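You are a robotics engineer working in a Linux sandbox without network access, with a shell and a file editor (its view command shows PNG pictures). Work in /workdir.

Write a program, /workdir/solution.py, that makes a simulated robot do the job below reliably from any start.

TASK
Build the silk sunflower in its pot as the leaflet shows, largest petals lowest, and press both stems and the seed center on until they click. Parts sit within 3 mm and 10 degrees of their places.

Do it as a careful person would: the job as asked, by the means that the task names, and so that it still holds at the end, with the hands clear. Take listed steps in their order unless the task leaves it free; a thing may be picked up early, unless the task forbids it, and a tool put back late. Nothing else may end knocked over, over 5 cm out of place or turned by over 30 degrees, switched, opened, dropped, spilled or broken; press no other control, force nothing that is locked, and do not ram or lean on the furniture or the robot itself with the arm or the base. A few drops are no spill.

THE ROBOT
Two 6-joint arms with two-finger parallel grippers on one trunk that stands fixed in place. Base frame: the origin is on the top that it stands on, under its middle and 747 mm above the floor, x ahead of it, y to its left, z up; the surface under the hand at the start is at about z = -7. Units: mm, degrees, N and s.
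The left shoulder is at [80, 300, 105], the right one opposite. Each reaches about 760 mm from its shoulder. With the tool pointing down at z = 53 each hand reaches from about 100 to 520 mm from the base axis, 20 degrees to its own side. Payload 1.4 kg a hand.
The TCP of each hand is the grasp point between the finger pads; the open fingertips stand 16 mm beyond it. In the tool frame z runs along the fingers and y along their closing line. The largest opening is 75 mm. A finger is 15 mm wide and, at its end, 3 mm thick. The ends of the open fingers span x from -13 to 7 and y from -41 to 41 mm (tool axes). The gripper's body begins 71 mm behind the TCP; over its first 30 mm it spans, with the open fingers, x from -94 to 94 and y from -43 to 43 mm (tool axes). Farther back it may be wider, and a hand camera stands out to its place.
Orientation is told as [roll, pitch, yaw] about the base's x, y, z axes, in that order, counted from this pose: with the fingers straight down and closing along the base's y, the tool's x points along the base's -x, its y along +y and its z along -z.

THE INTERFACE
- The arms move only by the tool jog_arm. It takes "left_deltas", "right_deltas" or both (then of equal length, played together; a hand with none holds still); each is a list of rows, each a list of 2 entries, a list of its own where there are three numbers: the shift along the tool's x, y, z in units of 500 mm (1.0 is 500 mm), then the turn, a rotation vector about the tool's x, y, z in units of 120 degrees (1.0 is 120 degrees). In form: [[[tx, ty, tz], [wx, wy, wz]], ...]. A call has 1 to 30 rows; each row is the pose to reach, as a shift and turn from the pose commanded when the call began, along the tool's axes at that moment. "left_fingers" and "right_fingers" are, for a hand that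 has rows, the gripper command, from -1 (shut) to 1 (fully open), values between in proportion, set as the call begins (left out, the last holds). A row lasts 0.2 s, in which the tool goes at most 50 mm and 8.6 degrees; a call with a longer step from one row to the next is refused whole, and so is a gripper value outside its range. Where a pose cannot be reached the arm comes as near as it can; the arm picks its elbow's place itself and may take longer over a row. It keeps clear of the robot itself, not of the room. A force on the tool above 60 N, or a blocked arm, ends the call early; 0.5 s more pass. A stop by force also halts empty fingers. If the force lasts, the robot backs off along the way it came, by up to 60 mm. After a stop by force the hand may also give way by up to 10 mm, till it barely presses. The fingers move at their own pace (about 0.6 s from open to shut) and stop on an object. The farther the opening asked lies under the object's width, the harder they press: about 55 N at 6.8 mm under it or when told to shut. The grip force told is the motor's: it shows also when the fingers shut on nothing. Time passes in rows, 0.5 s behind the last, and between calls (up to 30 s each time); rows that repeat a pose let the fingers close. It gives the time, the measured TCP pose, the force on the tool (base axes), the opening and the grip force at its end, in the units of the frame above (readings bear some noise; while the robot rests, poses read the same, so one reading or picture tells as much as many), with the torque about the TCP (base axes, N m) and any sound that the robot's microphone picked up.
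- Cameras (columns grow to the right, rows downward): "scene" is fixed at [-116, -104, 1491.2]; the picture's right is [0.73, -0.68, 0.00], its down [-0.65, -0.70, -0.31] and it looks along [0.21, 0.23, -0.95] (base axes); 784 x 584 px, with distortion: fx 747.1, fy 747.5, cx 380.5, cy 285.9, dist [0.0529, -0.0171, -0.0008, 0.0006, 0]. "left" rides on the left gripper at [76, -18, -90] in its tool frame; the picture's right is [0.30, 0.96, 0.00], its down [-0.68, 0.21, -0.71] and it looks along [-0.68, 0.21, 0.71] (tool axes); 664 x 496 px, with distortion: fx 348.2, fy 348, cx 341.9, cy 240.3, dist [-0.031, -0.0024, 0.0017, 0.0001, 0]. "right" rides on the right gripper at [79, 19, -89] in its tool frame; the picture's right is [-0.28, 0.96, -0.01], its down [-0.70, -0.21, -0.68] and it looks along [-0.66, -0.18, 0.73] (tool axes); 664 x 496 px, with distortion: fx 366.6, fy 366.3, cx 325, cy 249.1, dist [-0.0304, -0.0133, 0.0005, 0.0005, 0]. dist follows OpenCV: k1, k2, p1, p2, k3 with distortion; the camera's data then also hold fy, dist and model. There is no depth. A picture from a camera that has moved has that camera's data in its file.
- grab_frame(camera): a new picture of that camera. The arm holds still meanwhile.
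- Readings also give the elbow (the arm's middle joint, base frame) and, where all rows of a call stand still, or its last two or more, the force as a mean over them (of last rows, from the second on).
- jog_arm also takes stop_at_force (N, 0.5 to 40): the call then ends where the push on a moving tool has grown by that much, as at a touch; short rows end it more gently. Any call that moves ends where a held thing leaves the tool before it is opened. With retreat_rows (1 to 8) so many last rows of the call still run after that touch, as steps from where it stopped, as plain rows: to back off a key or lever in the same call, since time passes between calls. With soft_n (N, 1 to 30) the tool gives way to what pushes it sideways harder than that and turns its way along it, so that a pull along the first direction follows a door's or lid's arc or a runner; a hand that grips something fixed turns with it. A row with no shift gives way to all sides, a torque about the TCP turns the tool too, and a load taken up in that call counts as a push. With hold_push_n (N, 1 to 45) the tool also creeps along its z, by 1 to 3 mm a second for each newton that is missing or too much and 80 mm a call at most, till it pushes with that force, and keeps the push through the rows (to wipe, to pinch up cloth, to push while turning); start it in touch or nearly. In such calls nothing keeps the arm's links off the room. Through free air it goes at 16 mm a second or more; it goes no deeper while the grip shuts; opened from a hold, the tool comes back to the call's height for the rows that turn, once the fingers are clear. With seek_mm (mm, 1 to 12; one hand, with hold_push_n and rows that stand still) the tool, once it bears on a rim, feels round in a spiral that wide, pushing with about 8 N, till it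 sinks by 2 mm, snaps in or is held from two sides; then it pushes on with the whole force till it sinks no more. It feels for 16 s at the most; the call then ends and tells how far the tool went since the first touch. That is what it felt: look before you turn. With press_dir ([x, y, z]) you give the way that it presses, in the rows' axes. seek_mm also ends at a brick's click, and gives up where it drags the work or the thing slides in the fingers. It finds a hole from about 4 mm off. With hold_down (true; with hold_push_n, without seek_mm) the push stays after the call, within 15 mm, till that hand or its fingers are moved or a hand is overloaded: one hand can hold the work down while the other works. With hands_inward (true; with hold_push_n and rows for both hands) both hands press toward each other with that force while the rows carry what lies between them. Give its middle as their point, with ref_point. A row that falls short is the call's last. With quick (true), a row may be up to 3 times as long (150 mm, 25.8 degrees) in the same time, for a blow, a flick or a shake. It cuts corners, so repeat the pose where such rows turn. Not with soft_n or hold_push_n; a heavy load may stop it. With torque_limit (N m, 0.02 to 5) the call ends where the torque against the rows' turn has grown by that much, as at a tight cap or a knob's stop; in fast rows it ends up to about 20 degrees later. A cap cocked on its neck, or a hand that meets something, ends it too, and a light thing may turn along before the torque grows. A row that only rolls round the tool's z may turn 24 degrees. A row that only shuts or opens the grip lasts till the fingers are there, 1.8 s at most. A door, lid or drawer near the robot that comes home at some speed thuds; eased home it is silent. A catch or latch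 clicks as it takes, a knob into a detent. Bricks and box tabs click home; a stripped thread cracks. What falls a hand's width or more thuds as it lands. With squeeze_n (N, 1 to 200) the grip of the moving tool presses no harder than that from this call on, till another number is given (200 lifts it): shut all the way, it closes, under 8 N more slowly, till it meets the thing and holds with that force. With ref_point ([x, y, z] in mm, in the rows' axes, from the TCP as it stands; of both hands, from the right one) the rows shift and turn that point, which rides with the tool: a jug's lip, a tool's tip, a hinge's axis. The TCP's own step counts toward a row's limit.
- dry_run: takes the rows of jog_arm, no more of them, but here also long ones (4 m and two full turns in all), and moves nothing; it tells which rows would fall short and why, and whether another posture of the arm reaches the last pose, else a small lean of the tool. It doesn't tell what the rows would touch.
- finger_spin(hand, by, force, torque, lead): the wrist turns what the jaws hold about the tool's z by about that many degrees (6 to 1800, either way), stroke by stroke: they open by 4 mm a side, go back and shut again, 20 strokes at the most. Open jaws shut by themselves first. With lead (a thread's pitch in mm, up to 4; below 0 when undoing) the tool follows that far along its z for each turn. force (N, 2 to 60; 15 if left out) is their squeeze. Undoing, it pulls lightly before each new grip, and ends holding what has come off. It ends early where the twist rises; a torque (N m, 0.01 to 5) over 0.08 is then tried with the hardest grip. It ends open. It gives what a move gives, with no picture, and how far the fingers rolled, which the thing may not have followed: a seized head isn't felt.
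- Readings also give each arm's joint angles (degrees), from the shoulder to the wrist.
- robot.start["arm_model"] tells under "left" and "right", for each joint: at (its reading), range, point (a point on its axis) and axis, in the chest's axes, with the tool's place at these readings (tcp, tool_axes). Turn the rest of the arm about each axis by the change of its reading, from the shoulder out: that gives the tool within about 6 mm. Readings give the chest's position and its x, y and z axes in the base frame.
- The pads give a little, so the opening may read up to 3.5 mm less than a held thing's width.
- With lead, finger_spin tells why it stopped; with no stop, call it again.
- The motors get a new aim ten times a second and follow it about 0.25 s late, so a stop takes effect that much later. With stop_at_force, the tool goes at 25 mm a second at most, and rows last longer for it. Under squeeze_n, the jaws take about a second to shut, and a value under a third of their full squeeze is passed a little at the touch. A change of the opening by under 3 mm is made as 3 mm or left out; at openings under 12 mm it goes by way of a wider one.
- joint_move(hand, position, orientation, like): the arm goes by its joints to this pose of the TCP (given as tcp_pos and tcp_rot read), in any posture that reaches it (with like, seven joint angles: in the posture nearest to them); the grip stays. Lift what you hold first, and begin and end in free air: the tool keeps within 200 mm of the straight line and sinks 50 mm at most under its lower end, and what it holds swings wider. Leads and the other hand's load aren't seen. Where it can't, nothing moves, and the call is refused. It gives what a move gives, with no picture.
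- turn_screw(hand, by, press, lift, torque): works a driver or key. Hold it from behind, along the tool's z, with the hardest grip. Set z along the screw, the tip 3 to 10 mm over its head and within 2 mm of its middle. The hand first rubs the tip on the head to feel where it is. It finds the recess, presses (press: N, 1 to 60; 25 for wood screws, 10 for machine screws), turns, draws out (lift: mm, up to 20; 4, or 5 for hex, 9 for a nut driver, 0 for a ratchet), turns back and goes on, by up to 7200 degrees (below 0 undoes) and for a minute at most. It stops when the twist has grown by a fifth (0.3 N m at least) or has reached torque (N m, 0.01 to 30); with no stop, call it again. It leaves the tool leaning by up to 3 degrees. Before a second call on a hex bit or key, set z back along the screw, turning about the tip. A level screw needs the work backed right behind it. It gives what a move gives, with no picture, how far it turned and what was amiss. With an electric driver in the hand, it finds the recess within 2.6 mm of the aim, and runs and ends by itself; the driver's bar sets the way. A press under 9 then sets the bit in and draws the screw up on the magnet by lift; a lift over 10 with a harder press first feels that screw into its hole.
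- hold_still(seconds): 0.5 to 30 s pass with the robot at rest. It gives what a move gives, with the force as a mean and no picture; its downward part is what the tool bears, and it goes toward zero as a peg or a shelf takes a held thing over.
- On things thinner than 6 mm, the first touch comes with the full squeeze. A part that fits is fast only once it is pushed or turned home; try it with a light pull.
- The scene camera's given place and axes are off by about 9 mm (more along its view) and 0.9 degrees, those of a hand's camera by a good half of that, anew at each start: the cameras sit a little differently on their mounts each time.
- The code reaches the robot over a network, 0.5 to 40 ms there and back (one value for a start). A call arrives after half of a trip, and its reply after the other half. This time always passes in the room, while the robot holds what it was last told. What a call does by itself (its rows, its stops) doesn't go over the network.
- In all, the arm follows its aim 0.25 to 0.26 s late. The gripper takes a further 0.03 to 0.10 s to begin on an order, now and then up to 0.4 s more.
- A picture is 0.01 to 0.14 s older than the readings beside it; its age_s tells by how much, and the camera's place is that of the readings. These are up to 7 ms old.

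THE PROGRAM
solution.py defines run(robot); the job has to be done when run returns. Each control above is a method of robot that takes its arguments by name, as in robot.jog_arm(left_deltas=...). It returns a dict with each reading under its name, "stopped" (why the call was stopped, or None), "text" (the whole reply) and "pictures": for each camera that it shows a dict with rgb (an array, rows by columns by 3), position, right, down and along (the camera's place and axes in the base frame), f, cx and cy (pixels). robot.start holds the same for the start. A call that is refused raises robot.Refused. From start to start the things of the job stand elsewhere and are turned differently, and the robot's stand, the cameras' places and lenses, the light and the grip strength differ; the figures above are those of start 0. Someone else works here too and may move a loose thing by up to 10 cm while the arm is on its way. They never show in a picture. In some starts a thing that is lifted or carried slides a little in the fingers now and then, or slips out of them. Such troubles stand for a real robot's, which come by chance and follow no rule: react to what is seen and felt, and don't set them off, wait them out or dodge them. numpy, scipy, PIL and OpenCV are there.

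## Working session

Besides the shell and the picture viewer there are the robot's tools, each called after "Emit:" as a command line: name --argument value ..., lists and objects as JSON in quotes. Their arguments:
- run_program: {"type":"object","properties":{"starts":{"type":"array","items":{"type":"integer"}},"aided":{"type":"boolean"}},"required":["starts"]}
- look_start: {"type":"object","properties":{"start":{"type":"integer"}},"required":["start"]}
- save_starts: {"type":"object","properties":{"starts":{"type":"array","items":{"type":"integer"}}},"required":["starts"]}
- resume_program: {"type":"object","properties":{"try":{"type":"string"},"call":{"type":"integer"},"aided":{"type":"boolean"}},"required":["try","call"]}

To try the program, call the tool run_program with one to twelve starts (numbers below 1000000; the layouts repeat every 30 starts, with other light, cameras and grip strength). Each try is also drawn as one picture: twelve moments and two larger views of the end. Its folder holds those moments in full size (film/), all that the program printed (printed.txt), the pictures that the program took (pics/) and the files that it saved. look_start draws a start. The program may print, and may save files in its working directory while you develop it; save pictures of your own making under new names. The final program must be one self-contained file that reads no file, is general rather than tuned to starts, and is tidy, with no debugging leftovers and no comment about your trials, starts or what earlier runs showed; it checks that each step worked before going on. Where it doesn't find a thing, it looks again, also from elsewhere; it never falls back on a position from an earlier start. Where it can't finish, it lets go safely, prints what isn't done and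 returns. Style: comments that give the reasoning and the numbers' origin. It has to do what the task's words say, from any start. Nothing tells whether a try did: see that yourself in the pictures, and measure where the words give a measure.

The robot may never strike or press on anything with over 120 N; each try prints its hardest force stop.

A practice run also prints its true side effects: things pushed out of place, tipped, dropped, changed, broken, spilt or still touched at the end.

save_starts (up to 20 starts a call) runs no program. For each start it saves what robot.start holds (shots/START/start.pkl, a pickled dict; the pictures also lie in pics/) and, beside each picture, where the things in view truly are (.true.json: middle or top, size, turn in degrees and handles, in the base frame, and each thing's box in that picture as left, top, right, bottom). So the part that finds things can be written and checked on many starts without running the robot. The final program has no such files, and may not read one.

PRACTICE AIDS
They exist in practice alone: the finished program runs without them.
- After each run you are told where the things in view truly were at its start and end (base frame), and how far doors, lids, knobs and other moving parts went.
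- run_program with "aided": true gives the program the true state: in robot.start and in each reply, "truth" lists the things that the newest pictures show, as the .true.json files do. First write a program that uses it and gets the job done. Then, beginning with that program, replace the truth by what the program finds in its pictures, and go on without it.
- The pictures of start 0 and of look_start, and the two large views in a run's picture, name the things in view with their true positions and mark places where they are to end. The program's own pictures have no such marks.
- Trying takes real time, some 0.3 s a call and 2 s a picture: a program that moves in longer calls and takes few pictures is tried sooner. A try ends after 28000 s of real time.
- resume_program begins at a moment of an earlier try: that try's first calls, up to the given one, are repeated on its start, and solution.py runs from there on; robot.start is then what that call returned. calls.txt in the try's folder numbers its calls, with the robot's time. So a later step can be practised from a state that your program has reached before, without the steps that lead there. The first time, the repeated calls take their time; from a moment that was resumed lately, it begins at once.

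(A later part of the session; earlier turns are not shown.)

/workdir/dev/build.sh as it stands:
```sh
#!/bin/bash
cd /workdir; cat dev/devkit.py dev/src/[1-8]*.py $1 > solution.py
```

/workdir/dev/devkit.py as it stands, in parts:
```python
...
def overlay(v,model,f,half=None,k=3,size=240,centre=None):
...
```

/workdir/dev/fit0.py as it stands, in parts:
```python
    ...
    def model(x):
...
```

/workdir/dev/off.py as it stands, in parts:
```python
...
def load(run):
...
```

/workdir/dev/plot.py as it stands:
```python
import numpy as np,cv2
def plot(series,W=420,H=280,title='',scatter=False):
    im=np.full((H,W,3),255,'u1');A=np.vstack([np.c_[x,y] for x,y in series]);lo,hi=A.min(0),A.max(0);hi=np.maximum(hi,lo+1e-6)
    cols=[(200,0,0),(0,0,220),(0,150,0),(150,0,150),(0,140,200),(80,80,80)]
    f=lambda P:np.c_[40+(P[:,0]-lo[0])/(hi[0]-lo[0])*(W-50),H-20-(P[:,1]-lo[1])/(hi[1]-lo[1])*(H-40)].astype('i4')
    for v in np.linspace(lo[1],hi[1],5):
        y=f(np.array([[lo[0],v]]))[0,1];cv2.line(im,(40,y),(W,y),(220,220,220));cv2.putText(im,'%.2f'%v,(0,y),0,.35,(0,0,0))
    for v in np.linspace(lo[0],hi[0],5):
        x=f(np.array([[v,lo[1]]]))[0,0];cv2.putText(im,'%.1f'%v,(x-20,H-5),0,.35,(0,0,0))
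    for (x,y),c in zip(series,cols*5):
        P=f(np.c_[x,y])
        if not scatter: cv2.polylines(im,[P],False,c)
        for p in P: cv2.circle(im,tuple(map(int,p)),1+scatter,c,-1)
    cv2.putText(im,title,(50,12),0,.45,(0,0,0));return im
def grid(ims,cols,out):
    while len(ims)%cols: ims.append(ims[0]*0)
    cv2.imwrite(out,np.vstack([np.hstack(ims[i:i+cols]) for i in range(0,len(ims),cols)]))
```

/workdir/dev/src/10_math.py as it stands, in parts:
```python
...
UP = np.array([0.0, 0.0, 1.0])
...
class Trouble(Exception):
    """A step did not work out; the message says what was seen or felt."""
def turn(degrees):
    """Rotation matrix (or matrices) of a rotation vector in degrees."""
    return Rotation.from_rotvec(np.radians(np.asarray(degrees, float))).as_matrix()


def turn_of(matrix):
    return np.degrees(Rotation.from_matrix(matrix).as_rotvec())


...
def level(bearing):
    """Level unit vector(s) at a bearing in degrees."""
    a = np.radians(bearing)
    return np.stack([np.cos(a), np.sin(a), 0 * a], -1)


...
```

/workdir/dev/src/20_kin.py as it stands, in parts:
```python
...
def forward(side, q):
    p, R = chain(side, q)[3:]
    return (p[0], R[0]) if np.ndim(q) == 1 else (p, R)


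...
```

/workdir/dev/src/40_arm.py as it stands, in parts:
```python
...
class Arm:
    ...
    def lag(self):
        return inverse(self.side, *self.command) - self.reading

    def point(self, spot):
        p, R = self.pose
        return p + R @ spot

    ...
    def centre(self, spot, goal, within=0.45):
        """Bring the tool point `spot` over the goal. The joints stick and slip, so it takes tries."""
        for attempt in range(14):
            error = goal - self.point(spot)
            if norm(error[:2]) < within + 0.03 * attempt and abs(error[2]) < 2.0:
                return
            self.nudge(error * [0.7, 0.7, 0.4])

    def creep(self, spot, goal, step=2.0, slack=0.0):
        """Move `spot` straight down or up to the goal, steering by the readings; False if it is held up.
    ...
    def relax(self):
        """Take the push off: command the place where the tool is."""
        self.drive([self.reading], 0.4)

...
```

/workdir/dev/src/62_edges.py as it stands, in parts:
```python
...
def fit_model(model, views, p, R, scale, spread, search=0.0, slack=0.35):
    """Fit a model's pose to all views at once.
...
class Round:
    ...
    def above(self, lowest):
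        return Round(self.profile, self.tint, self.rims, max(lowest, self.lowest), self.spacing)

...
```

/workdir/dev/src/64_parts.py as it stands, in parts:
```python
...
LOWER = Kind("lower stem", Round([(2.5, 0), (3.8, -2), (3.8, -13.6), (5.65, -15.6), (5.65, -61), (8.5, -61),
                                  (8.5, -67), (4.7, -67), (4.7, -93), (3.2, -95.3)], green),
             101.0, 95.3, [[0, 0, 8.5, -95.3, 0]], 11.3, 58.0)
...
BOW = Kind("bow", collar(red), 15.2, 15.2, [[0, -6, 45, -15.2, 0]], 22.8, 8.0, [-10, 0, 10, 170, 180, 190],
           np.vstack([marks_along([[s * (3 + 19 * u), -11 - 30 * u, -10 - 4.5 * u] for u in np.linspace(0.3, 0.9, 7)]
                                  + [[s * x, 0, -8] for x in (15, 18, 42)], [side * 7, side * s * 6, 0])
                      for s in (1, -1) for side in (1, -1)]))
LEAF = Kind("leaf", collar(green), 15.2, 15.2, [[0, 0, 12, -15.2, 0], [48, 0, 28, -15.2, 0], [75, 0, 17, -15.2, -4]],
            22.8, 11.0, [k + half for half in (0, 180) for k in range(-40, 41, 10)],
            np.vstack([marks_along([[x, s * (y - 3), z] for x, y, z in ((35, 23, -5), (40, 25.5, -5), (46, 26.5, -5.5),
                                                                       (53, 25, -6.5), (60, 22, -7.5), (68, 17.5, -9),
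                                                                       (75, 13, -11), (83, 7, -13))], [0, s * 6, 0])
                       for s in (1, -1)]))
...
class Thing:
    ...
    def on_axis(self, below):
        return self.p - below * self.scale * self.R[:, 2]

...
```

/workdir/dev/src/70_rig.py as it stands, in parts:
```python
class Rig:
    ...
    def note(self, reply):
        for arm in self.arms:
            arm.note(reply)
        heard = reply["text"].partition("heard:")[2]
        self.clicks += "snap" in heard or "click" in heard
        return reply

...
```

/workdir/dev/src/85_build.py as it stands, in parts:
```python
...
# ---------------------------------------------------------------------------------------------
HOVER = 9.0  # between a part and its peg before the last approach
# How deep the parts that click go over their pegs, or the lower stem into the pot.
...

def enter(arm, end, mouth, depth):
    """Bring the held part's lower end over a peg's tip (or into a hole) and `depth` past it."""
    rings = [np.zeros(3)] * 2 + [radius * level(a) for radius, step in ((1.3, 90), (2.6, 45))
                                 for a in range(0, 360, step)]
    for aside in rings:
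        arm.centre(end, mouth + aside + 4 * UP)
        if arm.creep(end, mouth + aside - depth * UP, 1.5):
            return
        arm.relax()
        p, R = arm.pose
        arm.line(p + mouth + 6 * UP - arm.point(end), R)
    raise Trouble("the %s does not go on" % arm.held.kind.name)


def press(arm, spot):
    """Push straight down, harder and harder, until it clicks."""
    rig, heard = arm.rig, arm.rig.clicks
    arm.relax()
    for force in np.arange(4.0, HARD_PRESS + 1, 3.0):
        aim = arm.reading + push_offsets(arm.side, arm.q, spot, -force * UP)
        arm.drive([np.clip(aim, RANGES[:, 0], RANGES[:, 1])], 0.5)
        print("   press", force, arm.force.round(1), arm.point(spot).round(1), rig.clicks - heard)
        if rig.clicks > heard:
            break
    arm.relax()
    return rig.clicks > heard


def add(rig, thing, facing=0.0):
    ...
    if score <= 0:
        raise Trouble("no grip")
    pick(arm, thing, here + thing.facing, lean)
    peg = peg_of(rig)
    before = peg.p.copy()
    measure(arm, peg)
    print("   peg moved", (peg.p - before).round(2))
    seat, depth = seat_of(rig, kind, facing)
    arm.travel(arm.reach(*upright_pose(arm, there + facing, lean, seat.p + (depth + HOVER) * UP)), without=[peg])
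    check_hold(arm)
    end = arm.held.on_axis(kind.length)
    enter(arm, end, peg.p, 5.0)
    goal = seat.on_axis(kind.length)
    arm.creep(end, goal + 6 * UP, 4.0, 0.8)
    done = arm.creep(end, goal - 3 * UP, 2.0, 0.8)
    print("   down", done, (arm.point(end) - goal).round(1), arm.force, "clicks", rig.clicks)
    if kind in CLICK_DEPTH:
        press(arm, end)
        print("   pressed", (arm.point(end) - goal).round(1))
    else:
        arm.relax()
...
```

```bash
cd /workdir; ls runs/017_start1 | head -20; du -sh runs/017_start1; sed -n 14,45p runs/017_start1/printed.txt
```

```text
calls.txt
dump.pkl
film
film.png
fits0.jpg
pics
printed.txt
solution.py
v000.png
v001.png
v002.png
v003.png
v004.png
v005.png
v006.png
v007.png
v008.png
v009.png
v010.png
v011.png
67M	runs/017_start1
   peg moved [-0.47 -1.02  0.62]
      fit#10 [111] shares [0.57] moved [ 0.31 -0.02  1.2 ] turn [ 0.8  0.1 -0. ] scale 1.048
   down False [ 1.6 -2.8 -0.1] [-0.1 -3.2  9.6] clicks 0
   press 4.0 [-1.2  0.2  3. ] [133.4 -58.9  33.2] 0
   press 7.0 [0.3 0.8 3.4] [133.3 -58.3  32.5] 0
   press 10.0 [-0.2  0.2  8.5] [133.3 -58.1  32. ] 0
   [143] ['heard: snap']
   press 13.0 [-0.5 -1.5 12.2] [133.1 -57.1  30.7] 1
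   pressed [ 1.9 -2.  -0.5]
      fit#11 [148] shares [0.89] moved [-0.26 -0.51  0.25] turn [-0.  -0.1  0. ] scale 1.048
      fit#12 [150] shares [0.86 0.65] moved [-0.77  1.64  0.12] turn [-0.1 -0.1 -0. ] scale 1.048
   sits [ 2.  -0.9 -0.1] lean 0.1 facing 50
      fit#13 [152] shares [0.76] moved [ 1.94 -0.2  -0.28] turn [ 0.  -0.1  0. ] scale 1.048
      fit#14 [154] shares [0.66 0.66] moved [-0.83  1.06  1.16] turn [ 0.  -0.1 -0. ] scale 1.048
bow left score 7.8 lean 15 -36.0000488068176 -90.0
      fit#15 [156] shares [0.7] moved [ 0.52 -0.56  0.12] turn [-0. -0.  0.] scale 1.048
      fit#16 [166] shares [0.57] moved [ 0.45 -0.2   0.11] turn [-0. -0.  0.] scale 1.048
      fit#17 [169] shares [0.48] moved [ 0.68 -0.01  0.31] turn [-0. -0. -0.] scale 1.048
      fit#18 [171] shares [0.83] moved [ 0.31 -0.34  0.3 ] turn [ 0. -0.  0.] scale 1.048
      fit#19 [173] shares [0.83 0.82] moved [-0.13  0.28 -0.18] turn [0. 0. 0.] scale 1.048
   peg moved [ 0.18 -0.06  0.12]
      fit#20 [175] shares [0.53] moved [-0.05 -0.18 -0.09] turn [ 0.1 -0.1 -0. ] scale 1.048
   down False [ 0.7 -2.1 -0.5] [ 0.4 -2.1 10.7] clicks 1
      fit#21 [219] shares [0.46] moved [0.3  0.3  0.38] turn [ 0.8 -0.9 -0. ] scale 1.048
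      fit#22 [221] shares [0.52 0.46] moved [ 0.49 -0.78 -0.84] turn [ 0.3 -0.5 -0. ] scale 1.048
   sits [ 1.4 -2.1 -0.3] lean 0.6 facing -1
      fit#23 [225] shares [0.93] moved [ 1.67  0.91 -1.1 ] turn [ 0.1 -0.  -0. ] scale 1.048
      fit#24 [227] shares [0.65 0.7 ] moved [-1.18 -0.67  1.23] turn [-0.   0.1  0. ] scale 1.048
leaf right score 7.6 lean 15 -11.000023144148145 100.0
      fit#25 [229] shares [0.61] moved [ 0.34 -0.25  0.01] turn [ 0. -0. -0.] scale 1.048
      fit#26 [239] shares [0.58] moved [-0.01 -0.41 -0.22] turn [-0.  0. -0.] scale 1.048
      fit#27 [242] shares [0.63] moved [ 0.38 -0.24 -0.34] turn [ 0.1  0.1 -0. ] scale 1.048
```

View /workdir/runs/017_start1/fits0.jpg

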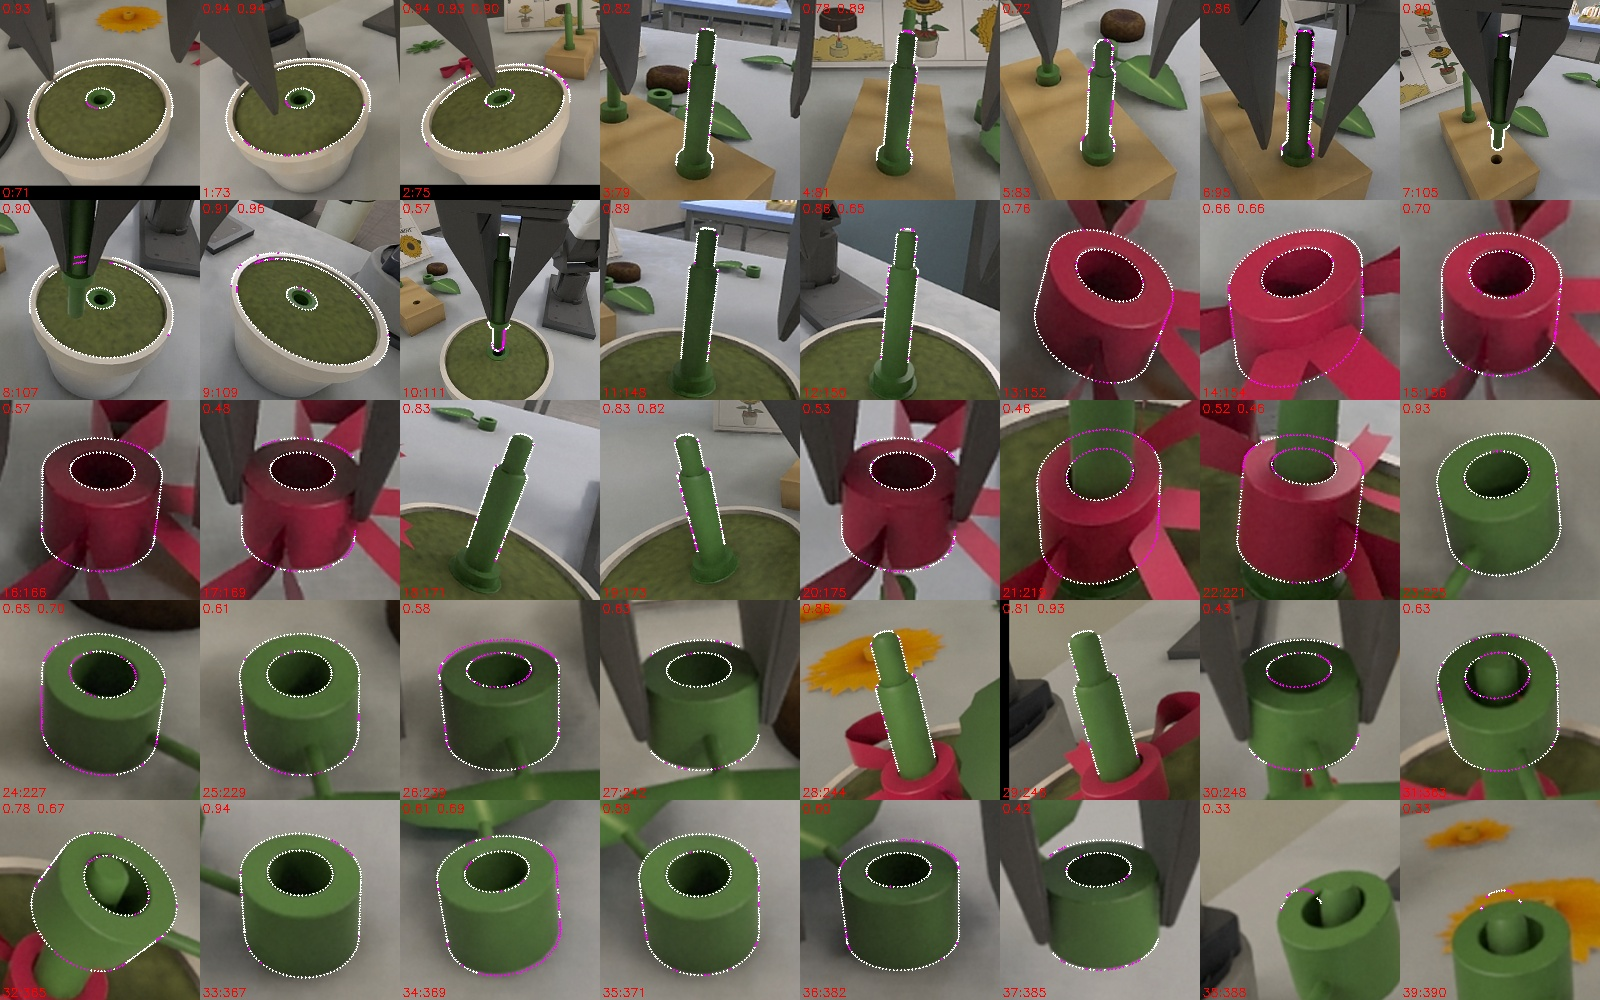

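```bash
cd /workdir; cat >> dev/off.py <<'E'

def track(run,first,last,spot=(0,0,10),step=1):
    """print the tool's way between two calls"""
    rig,V,d=load(run)
    for a in rig.arms: a.play=np.zeros(6)
    for k,(name,kw,rep,tag) in enumerate(d['log']):
        if 'left_tcp_pos' not in rep or k==0: continue
        rig.note(rep)
        for a in rig.arms:
            if a.name+'_deltas' in kw:
                p0,R0=a.command;t,w=kw[a.name+'_deltas'][-1];a.command=p0+R0@np.array(t)*500,R0@turn(np.array(w)*120)
                if len(kw[a.name+'_deltas'])>8:
                    (p,R),(p1,R1)=a.command,forward(a.side,a.reading);a.command=p+.1*(p1-p),turn(.1*turn_of(R1@R.T))@R
                if first<=k<=last and k%step==0: print(k,a.name[0],a.point(np.array(spot,float)).round(1),'lag',a.lag.round(1),'F',a.force,'w',a.width)
E
cat > dev/t.py <<'E'
exec(open('/workdir/dev/off.py').read())
track('runs/017_start1',247,362)
E
python dev/t.py
```

```text
247 r [133.6 -61.1 144.7] lag [ 0.2 -0.7 -0.8  0.4  0.7  0.3] F [ 1.4 -0.9 -1.7] w 22.1
249 r [133.5 -60.6 145.7] lag [ 0.1 -0.5 -0.9  0.4  0.8  0.3] F [ 0.3  0.  -3.9] w 22.1
250 r [133.5 -60.7 146. ] lag [-0.  -0.4 -1.   0.4  0.7  0.1] F [-0.4  0.1 -1.5] w 22.1
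251 r [133.5 -60.7 146. ] lag [-0.1 -0.2 -1.1  0.4  0.7  0. ] F [ 0.   0.3 -1.1] w 22.1
252 r [133.9 -59.2 148.8] lag [-0.2 -0.  -0.6  0.2  0.7 -0.1] F [-1.6 -3.2 -4.4] w 22.1
253 r [134.  -59.1 148.7] lag [-0.2 -0.2 -0.2  0.1  0.7 -0.2] F [ 0.1 -0.5 -0.3] w 22.1
254 r [134.2 -59.3 148.7] lag [-0.3 -0.3  0.1 -0.1  0.6 -0.3] F [-0.2  1.5  1. ] w 22.1
255 r [134.3 -59.4 148.5] lag [-0.3 -0.5  0.5 -0.3  0.6 -0.3] F [0.8 1.6 1.3] w 22.1
256 r [133.9 -61.3 146. ] lag [-0.3 -0.5  0.2 -0.4  0.6 -0.4] F [-0.4  3.1  0.9] w 22.1
257 r [133.9 -61.2 146. ] lag [-0.4 -0.4  0.1 -0.4  0.5 -0.4] F [-0.3  1.3  1.4] w 22.1
258 r [134.  -61.2 146. ] lag [-0.4 -0.2 -0.1 -0.4  0.5 -0.4] F [-1.1  0.3  0.2] w 22.1
259 r [133.9 -61.2 146. ] lag [-0.4 -0.  -0.2 -0.4  0.5 -0.5] F [-0.5  0.   0.8] w 22.1
260 r [134.  -61.2 146. ] lag [-0.5  0.1 -0.4 -0.4  0.5 -0.5] F [-1.  -1.3 -0.6] w 22.1
261 r [134.  -61.1 145.9] lag [-0.5  0.3 -0.5 -0.4  0.5 -0.5] F [-1.  -1.6 -1.4] w 22.1
262 r [134.  -61.1 145.9] lag [-0.5  0.5 -0.7 -0.4  0.5 -0.6] F [-1.8 -1.6 -1.2] w 22.1
263 r [135.3 -61.  145.2] lag [-0.3  0.5 -0.5 -0.6  0.5 -0.4] F [-0.9 -1.8  0.2] w 22.1
264 r [136.1 -58.7 145.2] lag [-0.1  0.4 -0.2 -0.4  0.5 -0.3] F [0.3 1.3 2.5] w 22.1
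265 r [136.3 -58.2 144.9] lag [-0.1  0.1  0.3 -0.5  0.5 -0.1] F [0.2 0.8 1.1] w 22.1
266 r [135.8 -59.8 142.1] lag [ 0.  -0.3  0.4 -0.6  0.6  0. ] F [1.4 1.8 2.2] w 22.1
267 r [135.6 -59.7 142.2] lag [ 0.1 -0.1  0.6 -0.6  0.6  0.2] F [2.1 2.1 4. ] w 22.1
268 r [135.5 -59.5 142.1] lag [ 0.2 -0.1  0.9 -0.7  0.5  0.3] F [ 1.7 -0.5  4.3] w 22.1
269 r [135.4 -59.6 142.1] lag [ 0.3 -0.   1.2 -0.8  0.6  0.4] F [1.2 1.4 5.5] w 22.1
270 r [135.  -59.7 142.1] lag [ 0.2  0.3  1.3 -0.7  0.4  0.4] F [2.  1.3 6.7] w 22.1
271 r [135.  -59.7 142. ] lag [ 0.2  0.2  1.6 -0.8  0.4  0.5] F [1.9 1.9 7.7] w 22.1
272 r [134.9 -59.7 142. ] lag [ 0.3  0.6  1.6 -0.7  0.4  0.5] F [1.9 1.1 8.6] w 22.1
273 r [134.9 -59.8 142. ] lag [ 0.3  0.5  2.  -0.9  0.4  0.6] F [2.4 1.2 8.6] w 22.1
274 r [134.9 -59.8 142.4] lag [ 0.2 -0.1 -0.  -0.   0.2  0.1] F [0.6 0.1 2.8] w 22.1
275 r [134.1 -61.7 144.1] lag [ 0.1 -0.2 -0.9  0.5  0.2  0.1] F [-0.6 -1.  -2.9] w 22.1
276 r [134.4 -60.9 146. ] lag [ 0.1 -0.  -0.8  0.4  0.1  0.2] F [ 0.2 -1.7 -1.8] w 22.1
277 r [134.4 -60.9 145.9] lag [ 0.2  0.1 -0.8  0.4  0.2  0.2] F [-0.6 -2.6 -1.1] w 22.1
278 r [134.4 -60.9 145.9] lag [ 0.2  0.1 -0.5  0.1  0.1  0.2] F [-1.1 -2.3 -2.2] w 22.1
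279 r [134.4 -60.8 145.7] lag [ 0.2  0.1 -0.2 -0.2  0.1  0.2] F [ 0.7 -1.1 -0.6] w 22.1
280 r [134.4 -60.8 145.7] lag [ 0.2  0.1  0.1 -0.5  0.1  0.3] F [ 0.3 -0.1 -0.3] w 22.1
281 r [134.7 -60.1 145.6] lag [ 0.2  0.1  0.4 -0.6  0.1  0.3] F [0.9 0.4 1.7] w 22.1
282 r [134.  -60.3 143.8] lag [ 0.   0.   0.4 -0.6  0.1  0.2] F [2.2 0.  0.6] w 22.1
283 r [134.  -60.4 142.2] lag [-0.  -0.   0.4 -0.6  0.1  0.2] F [1.4 0.2 5. ] w 22.1
284 r [134.  -60.4 142.1] lag [-0.1 -0.   0.8 -0.9  0.1  0.1] F [0.9 1.8 5.2] w 22.1
285 r [134.  -60.4 142.1] lag [-0.   0.   1.  -1.1  0.1  0. ] F [0.1 1.9 5.9] w 22.1
286 r [134.  -60.4 142. ] lag [-0.1  0.3  1.1 -1.2  0.  -0. ] F [0.7 1.1 6.8] w 22.1
287 r [134.  -60.5 141.9] lag [-0.1  0.4  1.4 -1.4  0.  -0.1] F [1.1 0.7 7.4] w 22.1
288 r [134.  -60.4 142.1] lag [-0.1  0.7  1.5 -1.4  0.1 -0.1] F [-0.1 -0.9  7.1] w 22.1
289 r [134.  -60.4 142.1] lag [-0.2  0.7  1.8 -1.7  0.  -0.1] F [0.3 0.4 8.6] w 22.1
290 r [133.9 -60.7 142.4] lag [-0.1 -0.1 -0.  -0.1  0.1  0. ] F [1.3 0.7 1.4] w 22.1
291 r [133.5 -61.6 144.8] lag [-0.1  0.1 -0.9  0.6  0.  -0.1] F [ 0.1 -1.7 -2.4] w 22.1
292 r [133.8 -61.5 144.8] lag [-0.2  0.3 -1.2  0.7  0.1 -0.2] F [-0.9 -0.9 -1.9] w 22.1
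293 r [134.3 -60.3 147.5] lag [-0.4  0.5 -1.   0.6 -0.1 -0.5] F [-1.3 -2.5 -2.3] w 22.1
294 r [135.3 -60.6 147.4] lag [-0.4  0.5 -0.8  0.5 -0.  -0.5] F [-1.5 -2.2 -1.9] w 22.1
295 r [135.4 -60.5 147.4] lag [-0.4  0.5 -0.5  0.2 -0.1 -0.5] F [-1.1 -1.9 -0.7] w 22.1
296 r [135.4 -60.5 147.4] lag [-0.5  0.5 -0.1 -0.1 -0.1 -0.6] F [-0.4 -0.5  0.3] w 22.1
297 r [135.2 -61.1 146.2] lag [-0.6  0.5 -0.  -0.3 -0.2 -0.6] F [-0.5  1.7  2.3] w 22.1
298 r [135.3 -60.9 145. ] lag [-0.6  0.5  0.  -0.3 -0.2 -0.6] F [-0.3  0.5  1.9] w 22.1
299 r [136.8 -60.6 143.8] lag [-0.3  0.4  0.2 -0.4 -0.1 -0.2] F [-2.3 -1.4  0. ] w 22.1
300 r [136.8 -60.6 143.5] lag [-0.2  0.3  0.6 -0.7 -0.1  0.1] F [ 0.2 -1.1  1.9] w 22.1
301 r [136.8 -60.9 142.1] lag [-0.1  0.1  0.7 -0.8 -0.1  0.2] F [0.4 0.7 3.2] w 22.1
302 r [136.4 -60.8 142. ] lag [-0.   0.1  1.1 -1.1 -0.   0.4] F [1.  0.5 6. ] w 22.1
303 r [136.2 -60.8 142. ] lag [ 0.1  0.4  1.2 -1.2 -0.   0.5] F [1.3 0.8 5.9] w 22.1
304 r [136.2 -60.8 141.9] lag [ 0.2  0.5  1.3 -1.3 -0.   0.5] F [1.9 0.4 8.2] w 22.1
305 r [135.7 -59.3 142. ] lag [ 0.1  0.6  1.6 -1.2  0.   0.5] F [ 1.9  2.2 10.7] w 22.1
306 r [135.5 -59.5 142. ] lag [ 0.   0.9  1.6 -1.  -0.   0.4] F [1.3 0.1 9.1] w 22.1
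307 r [135.4 -59.7 142. ] lag [-0.   1.2  1.7 -0.8 -0.1  0.4] F [0.2 0.5 9.1] w 22.1
308 r [135.4 -59.6 142. ] lag [-0.1  1.1  2.1 -1.  -0.1  0.3] F [ 1.4  1.1 10.5] w 22.1
309 r [135.8 -59.7 142.6] lag [ 0.  -0.1  0.  -0.  -0.1  0. ] F [ 2.  -1.2  2.6] w 22.1
310 r [134.9 -61.8 143.3] lag [ 0.1 -0.4 -0.9  0.5  0.2  0.3] F [ 0.1 -1.  -2.7] w 22.1
311 r [134.5 -60.4 146.3] lag [ 0.2 -0.1 -0.7  0.4  0.2  0.4] F [-0.1 -1.5 -2. ] w 22.1
312 r [133.2 -60.  146.3] lag [ 0.   0.  -0.7  0.4  0.2  0.3] F [ 0.4 -1.  -1.8] w 22.1
313 r [133.2 -60.  146.3] lag [-0.1  0.1 -0.8  0.4  0.2  0.1] F [ 1.  -0.2 -1.5] w 22.1
314 r [133.1 -60.2 146.3] lag [-0.1  0.3 -0.8  0.3  0.2  0.1] F [-0.4 -1.2 -1.4] w 22.1
315 r [133.1 -60.2 146.3] lag [-0.2  0.4 -0.9  0.3  0.1 -0.1] F [ 0.5 -1.1 -1. ] w 22.1
316 r [133.2 -60.3 146.2] lag [-0.2  0.6 -1.   0.3  0.1 -0.2] F [-1.1 -1.1 -2.2] w 22.1
317 r [133.6 -59.7 146.4] lag [-0.3  0.6 -1.   0.3  0.1 -0.3] F [-0.5 -2.2 -2.2] w 22.1
318 r [133.6 -59.7 146.4] lag [-0.4  0.6 -0.7 -0.   0.  -0.3] F [-0.9 -0.9 -0.1] w 22.1
319 r [134.5 -59.2 146.2] lag [-0.3  0.5 -0.4 -0.1  0.  -0.4] F [-0.8 -0.1  1.6] w 22.1
320 r [134.6 -59.1 145.8] lag [-0.3  0.4  0.  -0.3 -0.  -0.4] F [0.6 1.4 2.4] w 22.1
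321 r [134.6 -59.1 144.9] lag [-0.3  0.2  0.3 -0.5  0.  -0.3] F [0.1 1.6 2.6] w 22.1
322 r [134.5 -59.5 142.9] lag [-0.4  0.1  0.3 -0.6  0.  -0.3] F [0.3 0.2 1.4] w 22.1
323 r [134.5 -59.5 142.6] lag [-0.3  0.   0.6 -0.8  0.  -0.2] F [-0.8  0.5  3.7] w 22.1
324 r [134.5 -59.4 142.5] lag [-0.3 -0.   1.  -1.1  0.  -0.2] F [0.9 1.5 5.8] w 22.1
325 r [134.5 -59.4 142.4] lag [-0.3  0.1  1.2 -1.2  0.  -0.2] F [1.1 0.6 6.7] w 22.1
326 r [134.5 -59.3 142.4] lag [-0.3  0.1  1.5 -1.3 -0.  -0.2] F [0.3 2.  7.5] w 22.1
327 r [134.5 -59.5 142.4] lag [-0.2  0.6  1.4 -1.1  0.1 -0.1] F [1.1 1.1 7.9] w 22.1
328 r [134.8 -57.9 142.4] lag [-0.3  0.6  1.7 -1.   0.  -0.1] F [0.1 1.4 7.4] w 22.1
329 r [134.7 -58.  142.3] lag [-0.3  0.8  1.7 -0.6  0.  -0.1] F [0.7 0.5 9.4] w 22.1
330 r [134.5 -58.2 142.4] lag [-0.3  1.2  1.7 -0.3  0.  -0.1] F [ 0.2  1.5 10.8] w 22.1
331 r [134.5 -58.2 142.1] lag [-0.2  1.2  1.9 -0.2  0.1 -0.1] F [0.1 0.1 9.6] w 22.1
332 r [134.5 -57.9 142.6] lag [-0.1 -0.1  0.   0.   0.  -0. ] F [ 0.8 -0.4  0.3] w 22.1
333 r [133.2 -61.6 142.8] lag [-0.2 -0.5 -0.8  0.5  0.  -0.2] F [ 0.   1.2 -1.1] w 22.1
334 r [133.  -62.3 142.8] lag [-0.1 -0.5 -1.1  0.6 -0.  -0.1] F [ 0.  -0.4 -2.7] w 22.1
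335 r [133.4 -61.1 144.9] lag [-0.1 -0.4 -1.   0.7  0.  -0. ] F [ 0.6  0.5 -2.3] w 22.1
336 r [133.2 -62.  145.1] lag [-0.1 -0.4 -1.   0.5 -0.   0.1] F [ 1.4 -2.3 -3.4] w 22.1
337 r [133.2 -62.1 145.2] lag [ 0.1 -0.3 -1.1  0.6  0.1  0.2] F [-0.2 -0.3 -2.4] w 22.1
338 r [132.5 -60.7 147.5] lag [-0.1 -0.2 -0.8  0.5  0.1  0.2] F [-0.4 -1.2 -2.2] w 22.1
339 r [132.5 -60.6 147.4] lag [-0.1 -0.3 -0.6  0.4  0.1  0.1] F [ 0.7  0.  -1.1] w 22.1
340 r [132.5 -60.6 147.4] lag [-0.2 -0.4 -0.4  0.3  0.1  0. ] F [1.1 0.5 0.2] w 22.1
341 r [132.4 -60.7 147.4] lag [-0.3 -0.5 -0.1  0.2  0.  -0.1] F [0.1 0.7 0.4] w 22.1
342 r [132.5 -60.6 147.2] lag [-0.2 -0.6  0.2  0.  -0.  -0.1] F [-0.2  2.   0.4] w 22.1
343 r [132.2 -61.6 146.3] lag [-0.2 -0.6  0.4 -0.3 -0.  -0.2] F [-0.6  1.9  2.2] w 22.1
344 r [131.8 -63.  144. ] lag [-0.3 -0.6  0.3 -0.5 -0.1 -0.3] F [0.1 2.7 2.4] w 22.1
345 r [132.  -62.4 143.5] lag [-0.4 -0.4  0.3 -0.7 -0.1 -0.3] F [-0.7  1.4  1.9] w 22.1
346 r [132.2 -61.9 142.3] lag [-0.4 -0.2  0.3 -0.6 -0.1 -0.3] F [0.6 2.  2.6] w 22.1
347 r [132.4 -61.2 141.9] lag [-0.4 -0.1  0.4 -0.7 -0.1 -0.4] F [0.2 1.1 3.5] w 22.1
348 r [132.6 -60.8 140.6] lag [-0.5 -0.2  0.5 -0.7 -0.2 -0.5] F [-0.9  1.2  1.3] w 22.1
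349 r [132.5 -61.4 138.3] lag [-0.6 -0.2  0.4 -0.6 -0.2 -0.5] F [-0.8  2.3  2.9] w 22.1
350 r [132.5 -61.4 138.3] lag [-0.6 -0.2  0.6 -0.8 -0.2 -0.5] F [-0.6  1.8  1.4] w 22.1
351 r [132.3 -61.  136.5] lag [-0.6 -0.2  0.4 -0.5 -0.  -0.6] F [-0.7  3.6  2.3] w 22.1
352 r [132.5 -61.  131.7] lag [-0.8 -0.3  0.3 -0.4 -0.1 -0.7] F [-0.9  2.7  1. ] w 22.1
353 r [132.9 -60.9 128.2] lag [-0.7 -0.3  0.4 -0.5  0.1 -0.7] F [-2.   1.9  1.5] w 22.1
354 r [133.4 -60.5 126.1] lag [-0.7 -0.3  0.8 -0.8  0.1 -0.7] F [0.5 3.1 3.8] w 22.1
355 r [133.7 -60.6 123.8] lag [-0.6  0.1  0.8 -0.7  0.2 -0.7] F [-0.3  3.1  3.2] w 22.1
356 r [134.  -60.1 122.7] lag [-0.5  0.5  1.1 -0.8  0.2 -0.7] F [-0.2  3.3  8.8] w 22.1
357 r [134.1 -60.  122.5] lag [-0.6  0.8  1.7 -1.2  0.1 -0.7] F [-0.9  3.   9.5] w 22.1
358 r [135.  -57.5 122.4] lag [-0.6  0.7  2.4 -1.3  0.1 -0.7] F [-0.6  1.7 11.3] w 22.3
359 r [135.  -57.4 122.8] lag [ 0.  -0.2  0.1 -0.   0.2  0. ] F [-0.3  1.2  0.9] w 22.3
360 r [135.  -57.3 122.8] lag [ 0.  -0.2  0.1 -0.   0.2 -0. ] F [0.24 0.95 0.42] w 40.3
361 r [133.2 -58.5 177.2] lag [-0.1  0.4 -1.   0.5  0.2 -0. ] F [-0.3 -1.6 -2.1] w 40.3
362 r [144.6 -68.6 123.8] lag [-0.   0.3 -0.7  0.3  0.5  0.3] F [-0.7 -2.8 -1.3] w 74.9
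```

```bash
cd /workdir; cat > dev/t.py <<'E'
exec(open('/workdir/dev/off.py').read())
rig,V,d=load('runs/017_start1')
F=d['fits'];ims=[]
for n,hov in ((29,248),(19,175)):
    _,idx,p,R,scale,spread,a,k,prof,low=F[n]
    f=fit_model(LOWER.model.above(low),[V[i] for i in idx],p,R,scale,spread,*a,**k);print(f.p,f.R[:,2],f.spread,[V[i].reading.round(0) for i in idx],[V[i].place for i in idx])
    v=[v for v in V if v.call==hov][0];print(v.reading.round(0),v.place)
    ims.append(overlay(v,LOWER.model,f,half=90,size=600))
    _,idx,p,R,scale,spread,a,k,prof,low=F[n+1];g=fit_model(LEAF.model if n==29 else BOW.model,[v],p,R,scale,spread,*a,**k);print('held',g.p,g.R[:,2],v.tool[0]+v.tool[1][:,2]*10)
cv2.imwrite('viz/a.png',np.hstack(ims))
E
python dev/t.py
```

```text
[134.34 -59.06 131.57] [-0. -0.  1.] [0.31 0.36 0.31 0.18 0.15 0.   0.  ] [array([ 61., -24., 121.,  52.,  95.,  12.]), array([ 52.,  -7., 108.,  55.,  68., -46.])] [array([  89.02, -164.49,  172.38]), array([ 219.66, -155.75,  173.4 ])]
[ 71.  -8. 103.  70.  81. -30.] [ 139.98 -164.1   216.13]
held [133.83 -60.11 150.5 ] [0.02 0.01 1.  ] [133.76 -61.27 145.02]
[133.96 -57.16 132.47] [0. 0. 1.] [0.31 0.27 0.28 0.16 0.18 0.   0.  ] [array([ 66.,  -2., 105.,  50.,  93.,  13.]), array([ 81.,  31.,  65.,  71., 101.,  60.])] [array([115.54,  91.16, 182.32]), array([ 19.46, -94.11, 178.39])]
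[ 77.  16.  75.  70.  84. -11.] [123.12  49.52 234.58]
held [135.09 -59.24 160.69] [0.   0.02 1.  ] [134.74 -58.48 159.78]
```

View /workdir/viz/a.png

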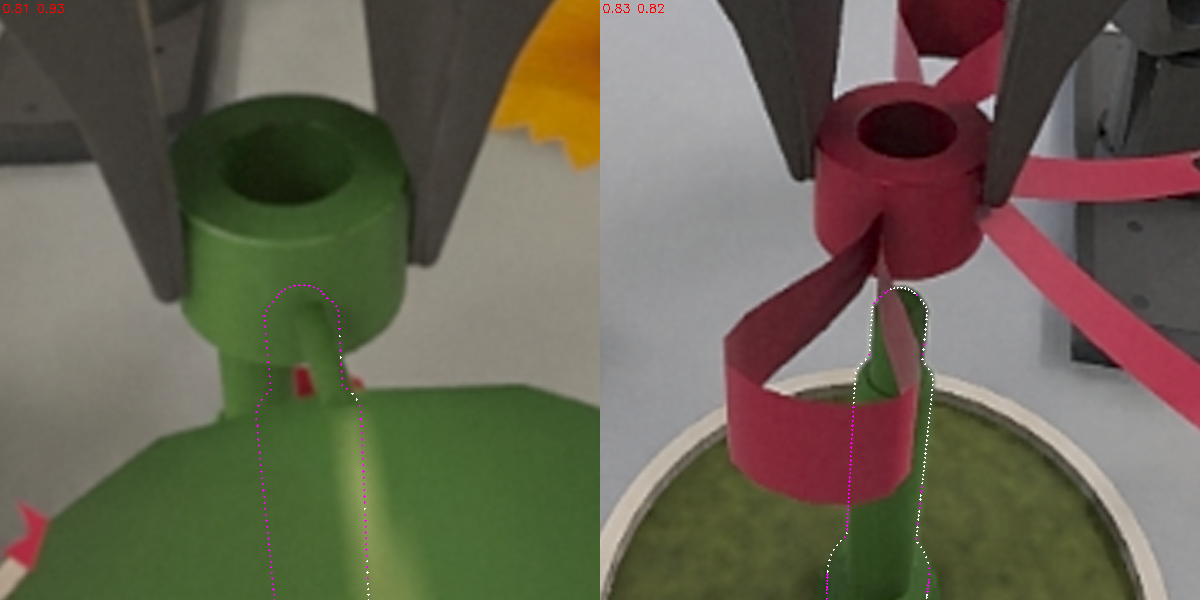

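```bash
cd /workdir; python - <<'E'
f='dev/src/85_build.py';s=open(f).read()
a=s.index("def enter(");b=s.index("def press(")
s=s[:a]+'''def enter(arm, end, mouth, depth):
    """Bring the held part's lower end over a peg's tip (or into a hole) and `depth` past it."""
    rings = [np.zeros(3)] * 2 + [radius * level(a) for radius, step in ((1.3, 90), (2.6, 45))
                                 for a in range(0, 360, step)]
    for aside in rings:
        if arm.creep(end, mouth + aside - depth * UP, 1.5):
            print("   entered", aside.round(1), (arm.point(end) - mouth).round(1), arm.rig.robot.n)
            return
        print("   blocked", aside.round(1), (arm.point(end) - mouth).round(1), arm.rig.robot.n)
        arm.relax()
        arm.creep(end, mouth + aside + 4 * UP, 3.0)
        arm.centre(end, mouth + aside + 4 * UP)
    raise Trouble("the %s does not go on" % arm.held.kind.name)


'''+s[b:]
s=s.replace("HOVER = 9.0","HOVER = 20.0").replace("seat.p + (depth + HOVER) * UP)), without=[peg])","seat.p + (depth + HOVER) * UP)))")
s=s.replace('''    enter(arm, end, peg.p, 5.0)
''','''    arm.creep(end, peg.p + 5 * UP, 3.0)
    arm.centre(end, peg.p + 4 * UP)
    enter(arm, end, peg.p, 5.0)
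    if kind in (BOW, LEAF):
        enter(arm, end, peg.on_axis(13.6), 5.0)
''')
open(f,'w').write(s)
E
dev/build.sh dev/e6.py
```

```text
(no output)
```

Emit:
run_program --starts '[1,7,16]' --aided true

```text
start 1: the program ran to its end; ended at 694 s after 589 calls; force stops 0; side effects: sf large is still touched; picture: runs/018_start1/film.png
truly, at the start (base frame, mm): weighted cream planter middle [143.0, -56.0, 25.0], turned -31.0 degrees; red bow collar middle [328.0, 44.0, -1.0], turned -39.0 degrees; silk leaf middle [335.0, -237.0, -1.0], turned 169.0 degrees; silk leaf middle [286.0, -465.0, -1.0], turned -6.0 degrees; green calyx middle [466.0, 204.0, -5.0], turned -40.0 degrees; large petal ring middle [261.0, 241.0, -4.0], turned -120.0 degrees; middle petal ring middle [508.0, 479.0, -3.0], turned 178.0 degrees; small petal ring middle [279.0, 490.0, -4.0], turned -23.0 degrees; long lower stem middle [301.0, -128.0, 46.0], turned 67.0 degrees; thick upper stem middle [365.0, -156.0, 44.0], turned 63.0 degrees; brown seed center middle [392.0, -302.0, 1.0], turned -74.0 degrees; stem block middle [333.0, -142.0, 9.0], turned -113.0 degrees; leaflet middle [586.0, -197.0, 121.0], turned -96.0 degrees
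truly, at the end (base frame, mm): weighted cream planter middle [146.0, -63.0, 26.0], turned -31.0 degrees; red bow collar middle [129.0, -65.0, 75.0], turned -86.0 degrees; silk leaf middle [153.0, -105.0, 91.0], turned -81.0 degrees; silk leaf middle [141.0, -22.0, 105.0], turned 97.0 degrees; green calyx middle [146.0, -64.0, 157.0], turned -114.0 degrees; large petal ring middle [262.0, 238.0, 3.0], turned -120.0 degrees; middle petal ring middle [508.0, 479.0, -3.0], turned 178.0 degrees; small petal ring middle [279.0, 490.0, -4.0], turned -23.0 degrees; thick upper stem middle [146.0, -63.0, 163.0], turned 111.0 degrees; brown seed center middle [351.0, -365.0, 1.0], turned -72.0 degrees; stem block middle [333.0, -141.0, 9.0], turned -115.0 degrees
 [134.4 -57.4 115.8] 0
   press 13.0 [ 0.1 -0.2 14.8] [134.3 -57.6 115.3] 0
   [490] ['heard: snap']
   press 16.0 [ 0.9 -0.3 18.6] [133.5 -58.6 114.2] 1
   pressed [-0.1  1.8 -1.5]
      fit#54 [495] shares [0.89] moved [2.63 2.54 0.84] turn [ 0.  -0.1 -0. ] scale 1.050
      fit#55 [497] shares [0.9  0.79] moved [-0.22 -0.38 -0.03] turn [-0.  -0.2 -0. ] scale 1.050
   sits [-0.1  0.1 -0.8] lean 0.3 facing 110
      fit#56 [500] shares [0.9] moved [-0.32  0.42  1.7 ] turn [ 0.1 -0.1  0. ] scale 1.050
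      fit#57 [502] shares [0.87 0.95] moved [-0.65  0.2   0.36] turn [ 0.1 -0.  -0. ] scale 1.050
calyx left score 6.9 lean 30 -10.00008954031756 -80.0
      fit#58 [504] shares [0.9] moved [0.52 0.2  0.18] turn [0. 0. 0.] scale 1.050
      fit#59 [514] shares [0.8] moved [ 0.09  0.68 -0.05] turn [ 0. -0.  0.] scale 1.050
      fit#60 [517] shares [0.79] moved [0.17 0.69 0.26] turn [ 0.6 -0.6 -0. ] scale 1.050
      fit#61 [519] shares [0.78] moved [ 0.56 -1.33  1.04] turn [0.1 0.  0. ] scale 1.050
      fit#62 [521] shares [0.75 0.76] moved [-0.11  0.06 -0.17] turn [0.1 0.1 0. ] scale 1.050
   peg moved [ 0.46 -1.27  0.86]
      fit#63 [523] shares [0.58] moved [-0.03  0.01 -0.15] turn [0.2 0.  0. ] scale 1.050
   entered [0. 0. 0.] [-0.4  0.4 -4.5] 534
   down False [ 0.5 -2.6  0.4] [-0.1 -1.2  7.3] clicks 2
      fit#64 [565] shares [0.54] moved [0.54 2.09 1.44] turn [-0.8 -0.4  0. ] scale 1.050
      fit#65 [567] shares [0.49 0.63] moved [-0.54 -1.85 -1.26] turn [ 0.8 -0.5  0. ] scale 1.050
   sits [ 0.5 -2.2  1.2] lean 0.9 facing -110
      fit#66 [571] shares [0.75] moved [ 0.22 -0.71  0.29] turn [ 0.1  0.3 -0. ] scale 1.050
      fit#67 [573] shares [0.84 0.72] moved [ 0.69  0.59 -0.56] turn [0.1 0.4 0. ] scale 1.050
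large petal ring right score 6.6 lean 35 70.00056409710353 70.0
      fit#68 [575] shares [0.84] moved [-0.    0.3   0.24] turn [-0.   0.1  0. ] scale 1.050
      fit#69 [586] shares [0.66] moved [-0.56  0.22  0.19] turn [ 0.  -0.1 -0. ] scale 1.050
      fit#70 [589] shares [0.59] moved [0.58 0.15 0.93] turn [-0.5 -0.1  0. ] scale 1.050
Traceback (most recent call last):
  File "solution.py", line 1362, in add
    measure(arm, peg)
    ~~~~~~~^^^^^^^^^^
  File "solution.py", line 1157, in measure
    q = view_posture(arm, thing.on_axis(half), size, distance, 25.0 if kind in STEMS else 45.0, tried, [thing])
  File "solution.py", line 1126, in view_posture
    raise Trouble("no place to look from")
<run_path>.Trouble: no place to look from

start 7: the program ran to its end; ended at 122 s after 74 calls; force stops 0; side effects: none; picture: runs/018_start7/film.png
truly, at the start (base frame, mm): weighted cream planter middle [295.0, 157.0, 25.0], turned 7.0 degrees; red bow collar middle [311.0, -42.0, 0.0], turned -26.0 degrees; silk leaf middle [387.0, -287.0, 0.0], turned -113.0 degrees; silk leaf middle [206.0, -142.0, 0.0], turned 119.0 degrees; green calyx middle [525.0, 299.0, -3.0], turned -134.0 degrees; large petal ring middle [352.0, 378.0, -2.0], turned -104.0 degrees; middle petal ring middle [98.0, 501.0, -1.0], turned -117.0 degrees; small petal ring middle [656.0, 259.0, -2.0], turned 141.0 degrees; long lower stem middle [290.0, 45.0, 45.0], turned -19.0 degrees; thick upper stem middle [349.0, 72.0, 42.0], turned 158.0 degrees; brown seed center middle [124.0, 113.0, 3.0], turned -154.0 degrees; stem block middle [320.0, 59.0, 10.0], turned -66.0 degrees; leaflet middle [619.0, -39.0, 119.0], turned -99.0 degrees
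truly, at the end (base frame, mm): weighted cream planter middle [295.0, 157.0, 25.0], turned 7.0 degrees; red bow collar middle [311.0, -42.0, 0.0], turned -26.0 degrees; silk leaf middle [387.0, -287.0, 0.0], turned -113.0 degrees; silk leaf middle [206.0, -142.0, 0.0], turned 119.0 degrees; green calyx middle [525.0, 299.0, -3.0], turned -134.0 degrees; large petal ring middle [352.0, 378.0, -2.0], turned -104.0 degrees; middle petal ring middle [98.0, 501.0, -1.0], turned -117.0 degrees; small petal ring middle [656.0, 259.0, -2.0], turned 141.0 degrees; long lower stem middle [290.0, 45.0, 45.0], turned -19.0 degrees; thick upper stem middle [349.0, 72.0, 42.0], turned 158.0 degrees; brown seed center middle [124.0, 113.0, 3.0], turned -154.0 degrees; stem block middle [320.0, 59.0, 10.0], turned -66.0 degrees; leaflet middle [619.0, -39.0, 119.0], turned -99.0 degrees
[[ 1.47  0.04  0.09  2.78  1.27  3.21 -5.74  3.41  3.76 -0.19  0.28 -0.11 -0.11  0.29  0.   -0.05  0.07]
 [-1.    0.37  0.77  3.89 -0.56 -3.32 -1.52  2.59 -6.99  0.23 -0.04 -0.11 -0.24 -0.29 -0.01 -0.06  0.07]] 0.4053119678552216
      fit#0 [72] shares [0.3] moved [-5.85 -6.07 -4.72] turn [-0.1  0.   0. ] scale 0.964
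      fit#1 [74] shares [0.31] moved [-8.7  -0.02 -4.41] turn [0.3 0.2 0. ] scale 0.967
Traceback (most recent call last):
  File "solution.py", line 1408, in run
    pot=rig.flower[0];a=rig.use(min(rig.arms,key=lambda a:norm(a.foot-pot.p)));p0=pot.p.copy();measure(a,pot,3,.03);rig.scale=pot.scale;rig.table=pot.p[2]-POT.tall*rig.scale
                                                                                               ~~~~~~~^^^^^^^^^^^^^
  File "solution.py", line 1156, in measure
    raise Missing(thing)
<run_path>.Missing: the pot is not where it was

start 16: the program ran to its end; ended at 1033 s after 873 calls; force stops 0; side effects: none; picture: runs/018_start16/film.png
truly, at the start (base frame, mm): weighted cream planter middle [270.0, 147.0, 30.0], turned -62.0 degrees; red bow collar middle [359.0, -265.0, 4.0], turned -167.0 degrees; silk leaf middle [361.0, -109.0, 4.0], turned -152.0 degrees; silk leaf middle [163.0, -207.0, 4.0], turned 171.0 degrees; green calyx middle [499.0, 571.0, 0.0], turned -109.0 degrees; large petal ring middle [207.0, 296.0, 2.0], turned -97.0 degrees; middle petal ring middle [115.0, 457.0, 2.0], turned 25.0 degrees; small petal ring middle [375.0, 688.0, 1.0], turned -84.0 degrees; long lower stem middle [185.0, -22.0, 50.0], turned -29.0 degrees; thick upper stem middle [251.0, -7.0, 47.0], turned 97.0 degrees; brown seed center middle [388.0, 8.0, 6.0], turned -90.0 degrees; leaflet middle [599.0, 4.0, 134.0], turned -88.0 degrees; stem block middle [218.0, -14.0, 13.0], turned -77.0 degrees
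truly, at the end (base frame, mm): weighted cream planter middle [283.0, 144.0, 30.0], turned -62.0 degrees; red bow collar middle [268.0, 143.0, 77.0], turned -85.0 degrees; silk leaf middle [293.0, 105.0, 92.0], turned -76.0 degrees; silk leaf middle [283.0, 184.0, 105.0], turned 90.0 degrees; large petal ring middle [284.0, 146.0, 151.0], turned -171.0 degrees; middle petal ring middle [283.0, 143.0, 165.0], turned -116.0 degrees; small petal ring middle [284.0, 144.0, 185.0], turned -171.0 degrees; brown seed center middle [283.0, 144.0, 202.0], turned -119.0 degrees
87 [719] shares [0.69] moved [-0.14 -0.09  0.02] turn [-0.  0. -0.] scale 1.003
      fit#88 [730] shares [0.68] moved [-0.54 -0.04 -0.25] turn [-0.  0.  0.] scale 1.003
      fit#89 [733] shares [0.55] moved [ 1.11 -0.74  0.18] turn [-0.2  0.1  0. ] scale 1.003
      fit#90 [736] shares [1.] moved [ 0.56 -1.38 -0.87] turn [ 0.1 -0.   0. ] scale 1.003
      fit#91 [738] shares [1.   0.96] moved [0.05 0.84 0.73] turn [0.1 0.  0. ] scale 1.003
   peg moved [ 0.6  -0.54 -0.14]
      fit#92 [740] shares [0.53] moved [ 0.06  0.12 -0.23] turn [-0.5 -0.3  0. ] scale 1.003
   entered [0. 0. 0.] [-0.1  0.2 -5. ] 754
   down False [ 1.7 -1.1 -1.1] [ 0.5 -2.3  5.5] clicks 2
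      fit#93 [781] shares [0.53] moved [0.03 0.19 1.48] turn [ 2.4  0.7 -0. ] scale 1.003
      fit#94 [783] shares [0.43 0.52] moved [ 1.38 -1.14 -1.56] turn [ 2.   1.8 -0. ] scale 1.003
   sits [ 2.8 -2.1 -0.6] lean 2.7 facing -170
      fit#95 [785] shares [0.8] moved [-3.33 -3.51  0.09] turn [-0.1 -0.1 -0. ] scale 1.003
      fit#96 [787] shares [0.44 0.87] moved [-0.98 -0.21  1.14] turn [-0.2  0.1 -0. ] scale 1.003
seed center left score 6.5 lean 30 -10.000090039892456 -40.0
      fit#97 [789] shares [0.5] moved [ 0.03 -0.03 -0.09] turn [-0. -0. -0.] scale 1.003
      fit#98 [800] shares [0.37] moved [ 0.14 -0.37 -0.12] turn [-0. -0. -0.] scale 1.003
      fit#99 [803] shares [0.5] moved [ 0.29 -0.86 -0.14] turn [-1.3 -0.9 -0. ] scale 1.003
      fit#100 [805] shares [0.94] moved [ 1.87 -1.37  0.33] turn [ 0. -0.  0.] scale 1.003
      fit#101 [807] shares [0.97 0.94] moved [ 0.49 -0.06 -0.44] turn [ 0. -0.  0.] scale 1.003
   peg moved [ 2.36 -1.44 -0.11]
      fit#102 [809] shares [0.59] moved [ 0.11 -0.35 -0.18] turn [-0.5  0.3  0. ] scale 1.003
   entered [0. 0. 0.] [-0.9 -0.6 -4.6] 832
   down False [ 1.8 -1.1 -1.7] [ 0.  -2.5  6.9] clicks 2
   press 4.0 [ 0.4 -1.6  4.7] [286.1 138.4 193.1] 0
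   press 7.0 [-1.5 -0.1  4.1] [285.6 138.8 191.5] 0
   press 10.0 [-0.4 -2.  10. ] [285.6 139.3 191. ] 0
   press 13.0 [ 0.4 -0.4 11.7] [285.4 140.5 189.5] 0
   press 16.0 [ 1.1 -1.8 14.3] [285.6 140.7 187.3] 0
   press 19.0 [-0.8  1.3 17.5] [286.  141.3 186.3] 0
   [865] ['heard: snap']
   press 22.0 [ 0.  -3.  21.4] [285.2 142.  183.7] 1
   pressed [ 3.1 -0.8 -4. ]
      fit#103 [870] shares [0.83] moved [ 0.52 -1.65  0.07] turn [-0.6 -0.4  0. ] scale 1.003
      fit#104 [872] shares [0.84 0.74] moved [0.13 0.23 0.21] turn [-0.6 -0.5 -0. ] scale 1.003
   sits [ 2.6 -1.4 -3.7] lean 0.8 facing -120
```

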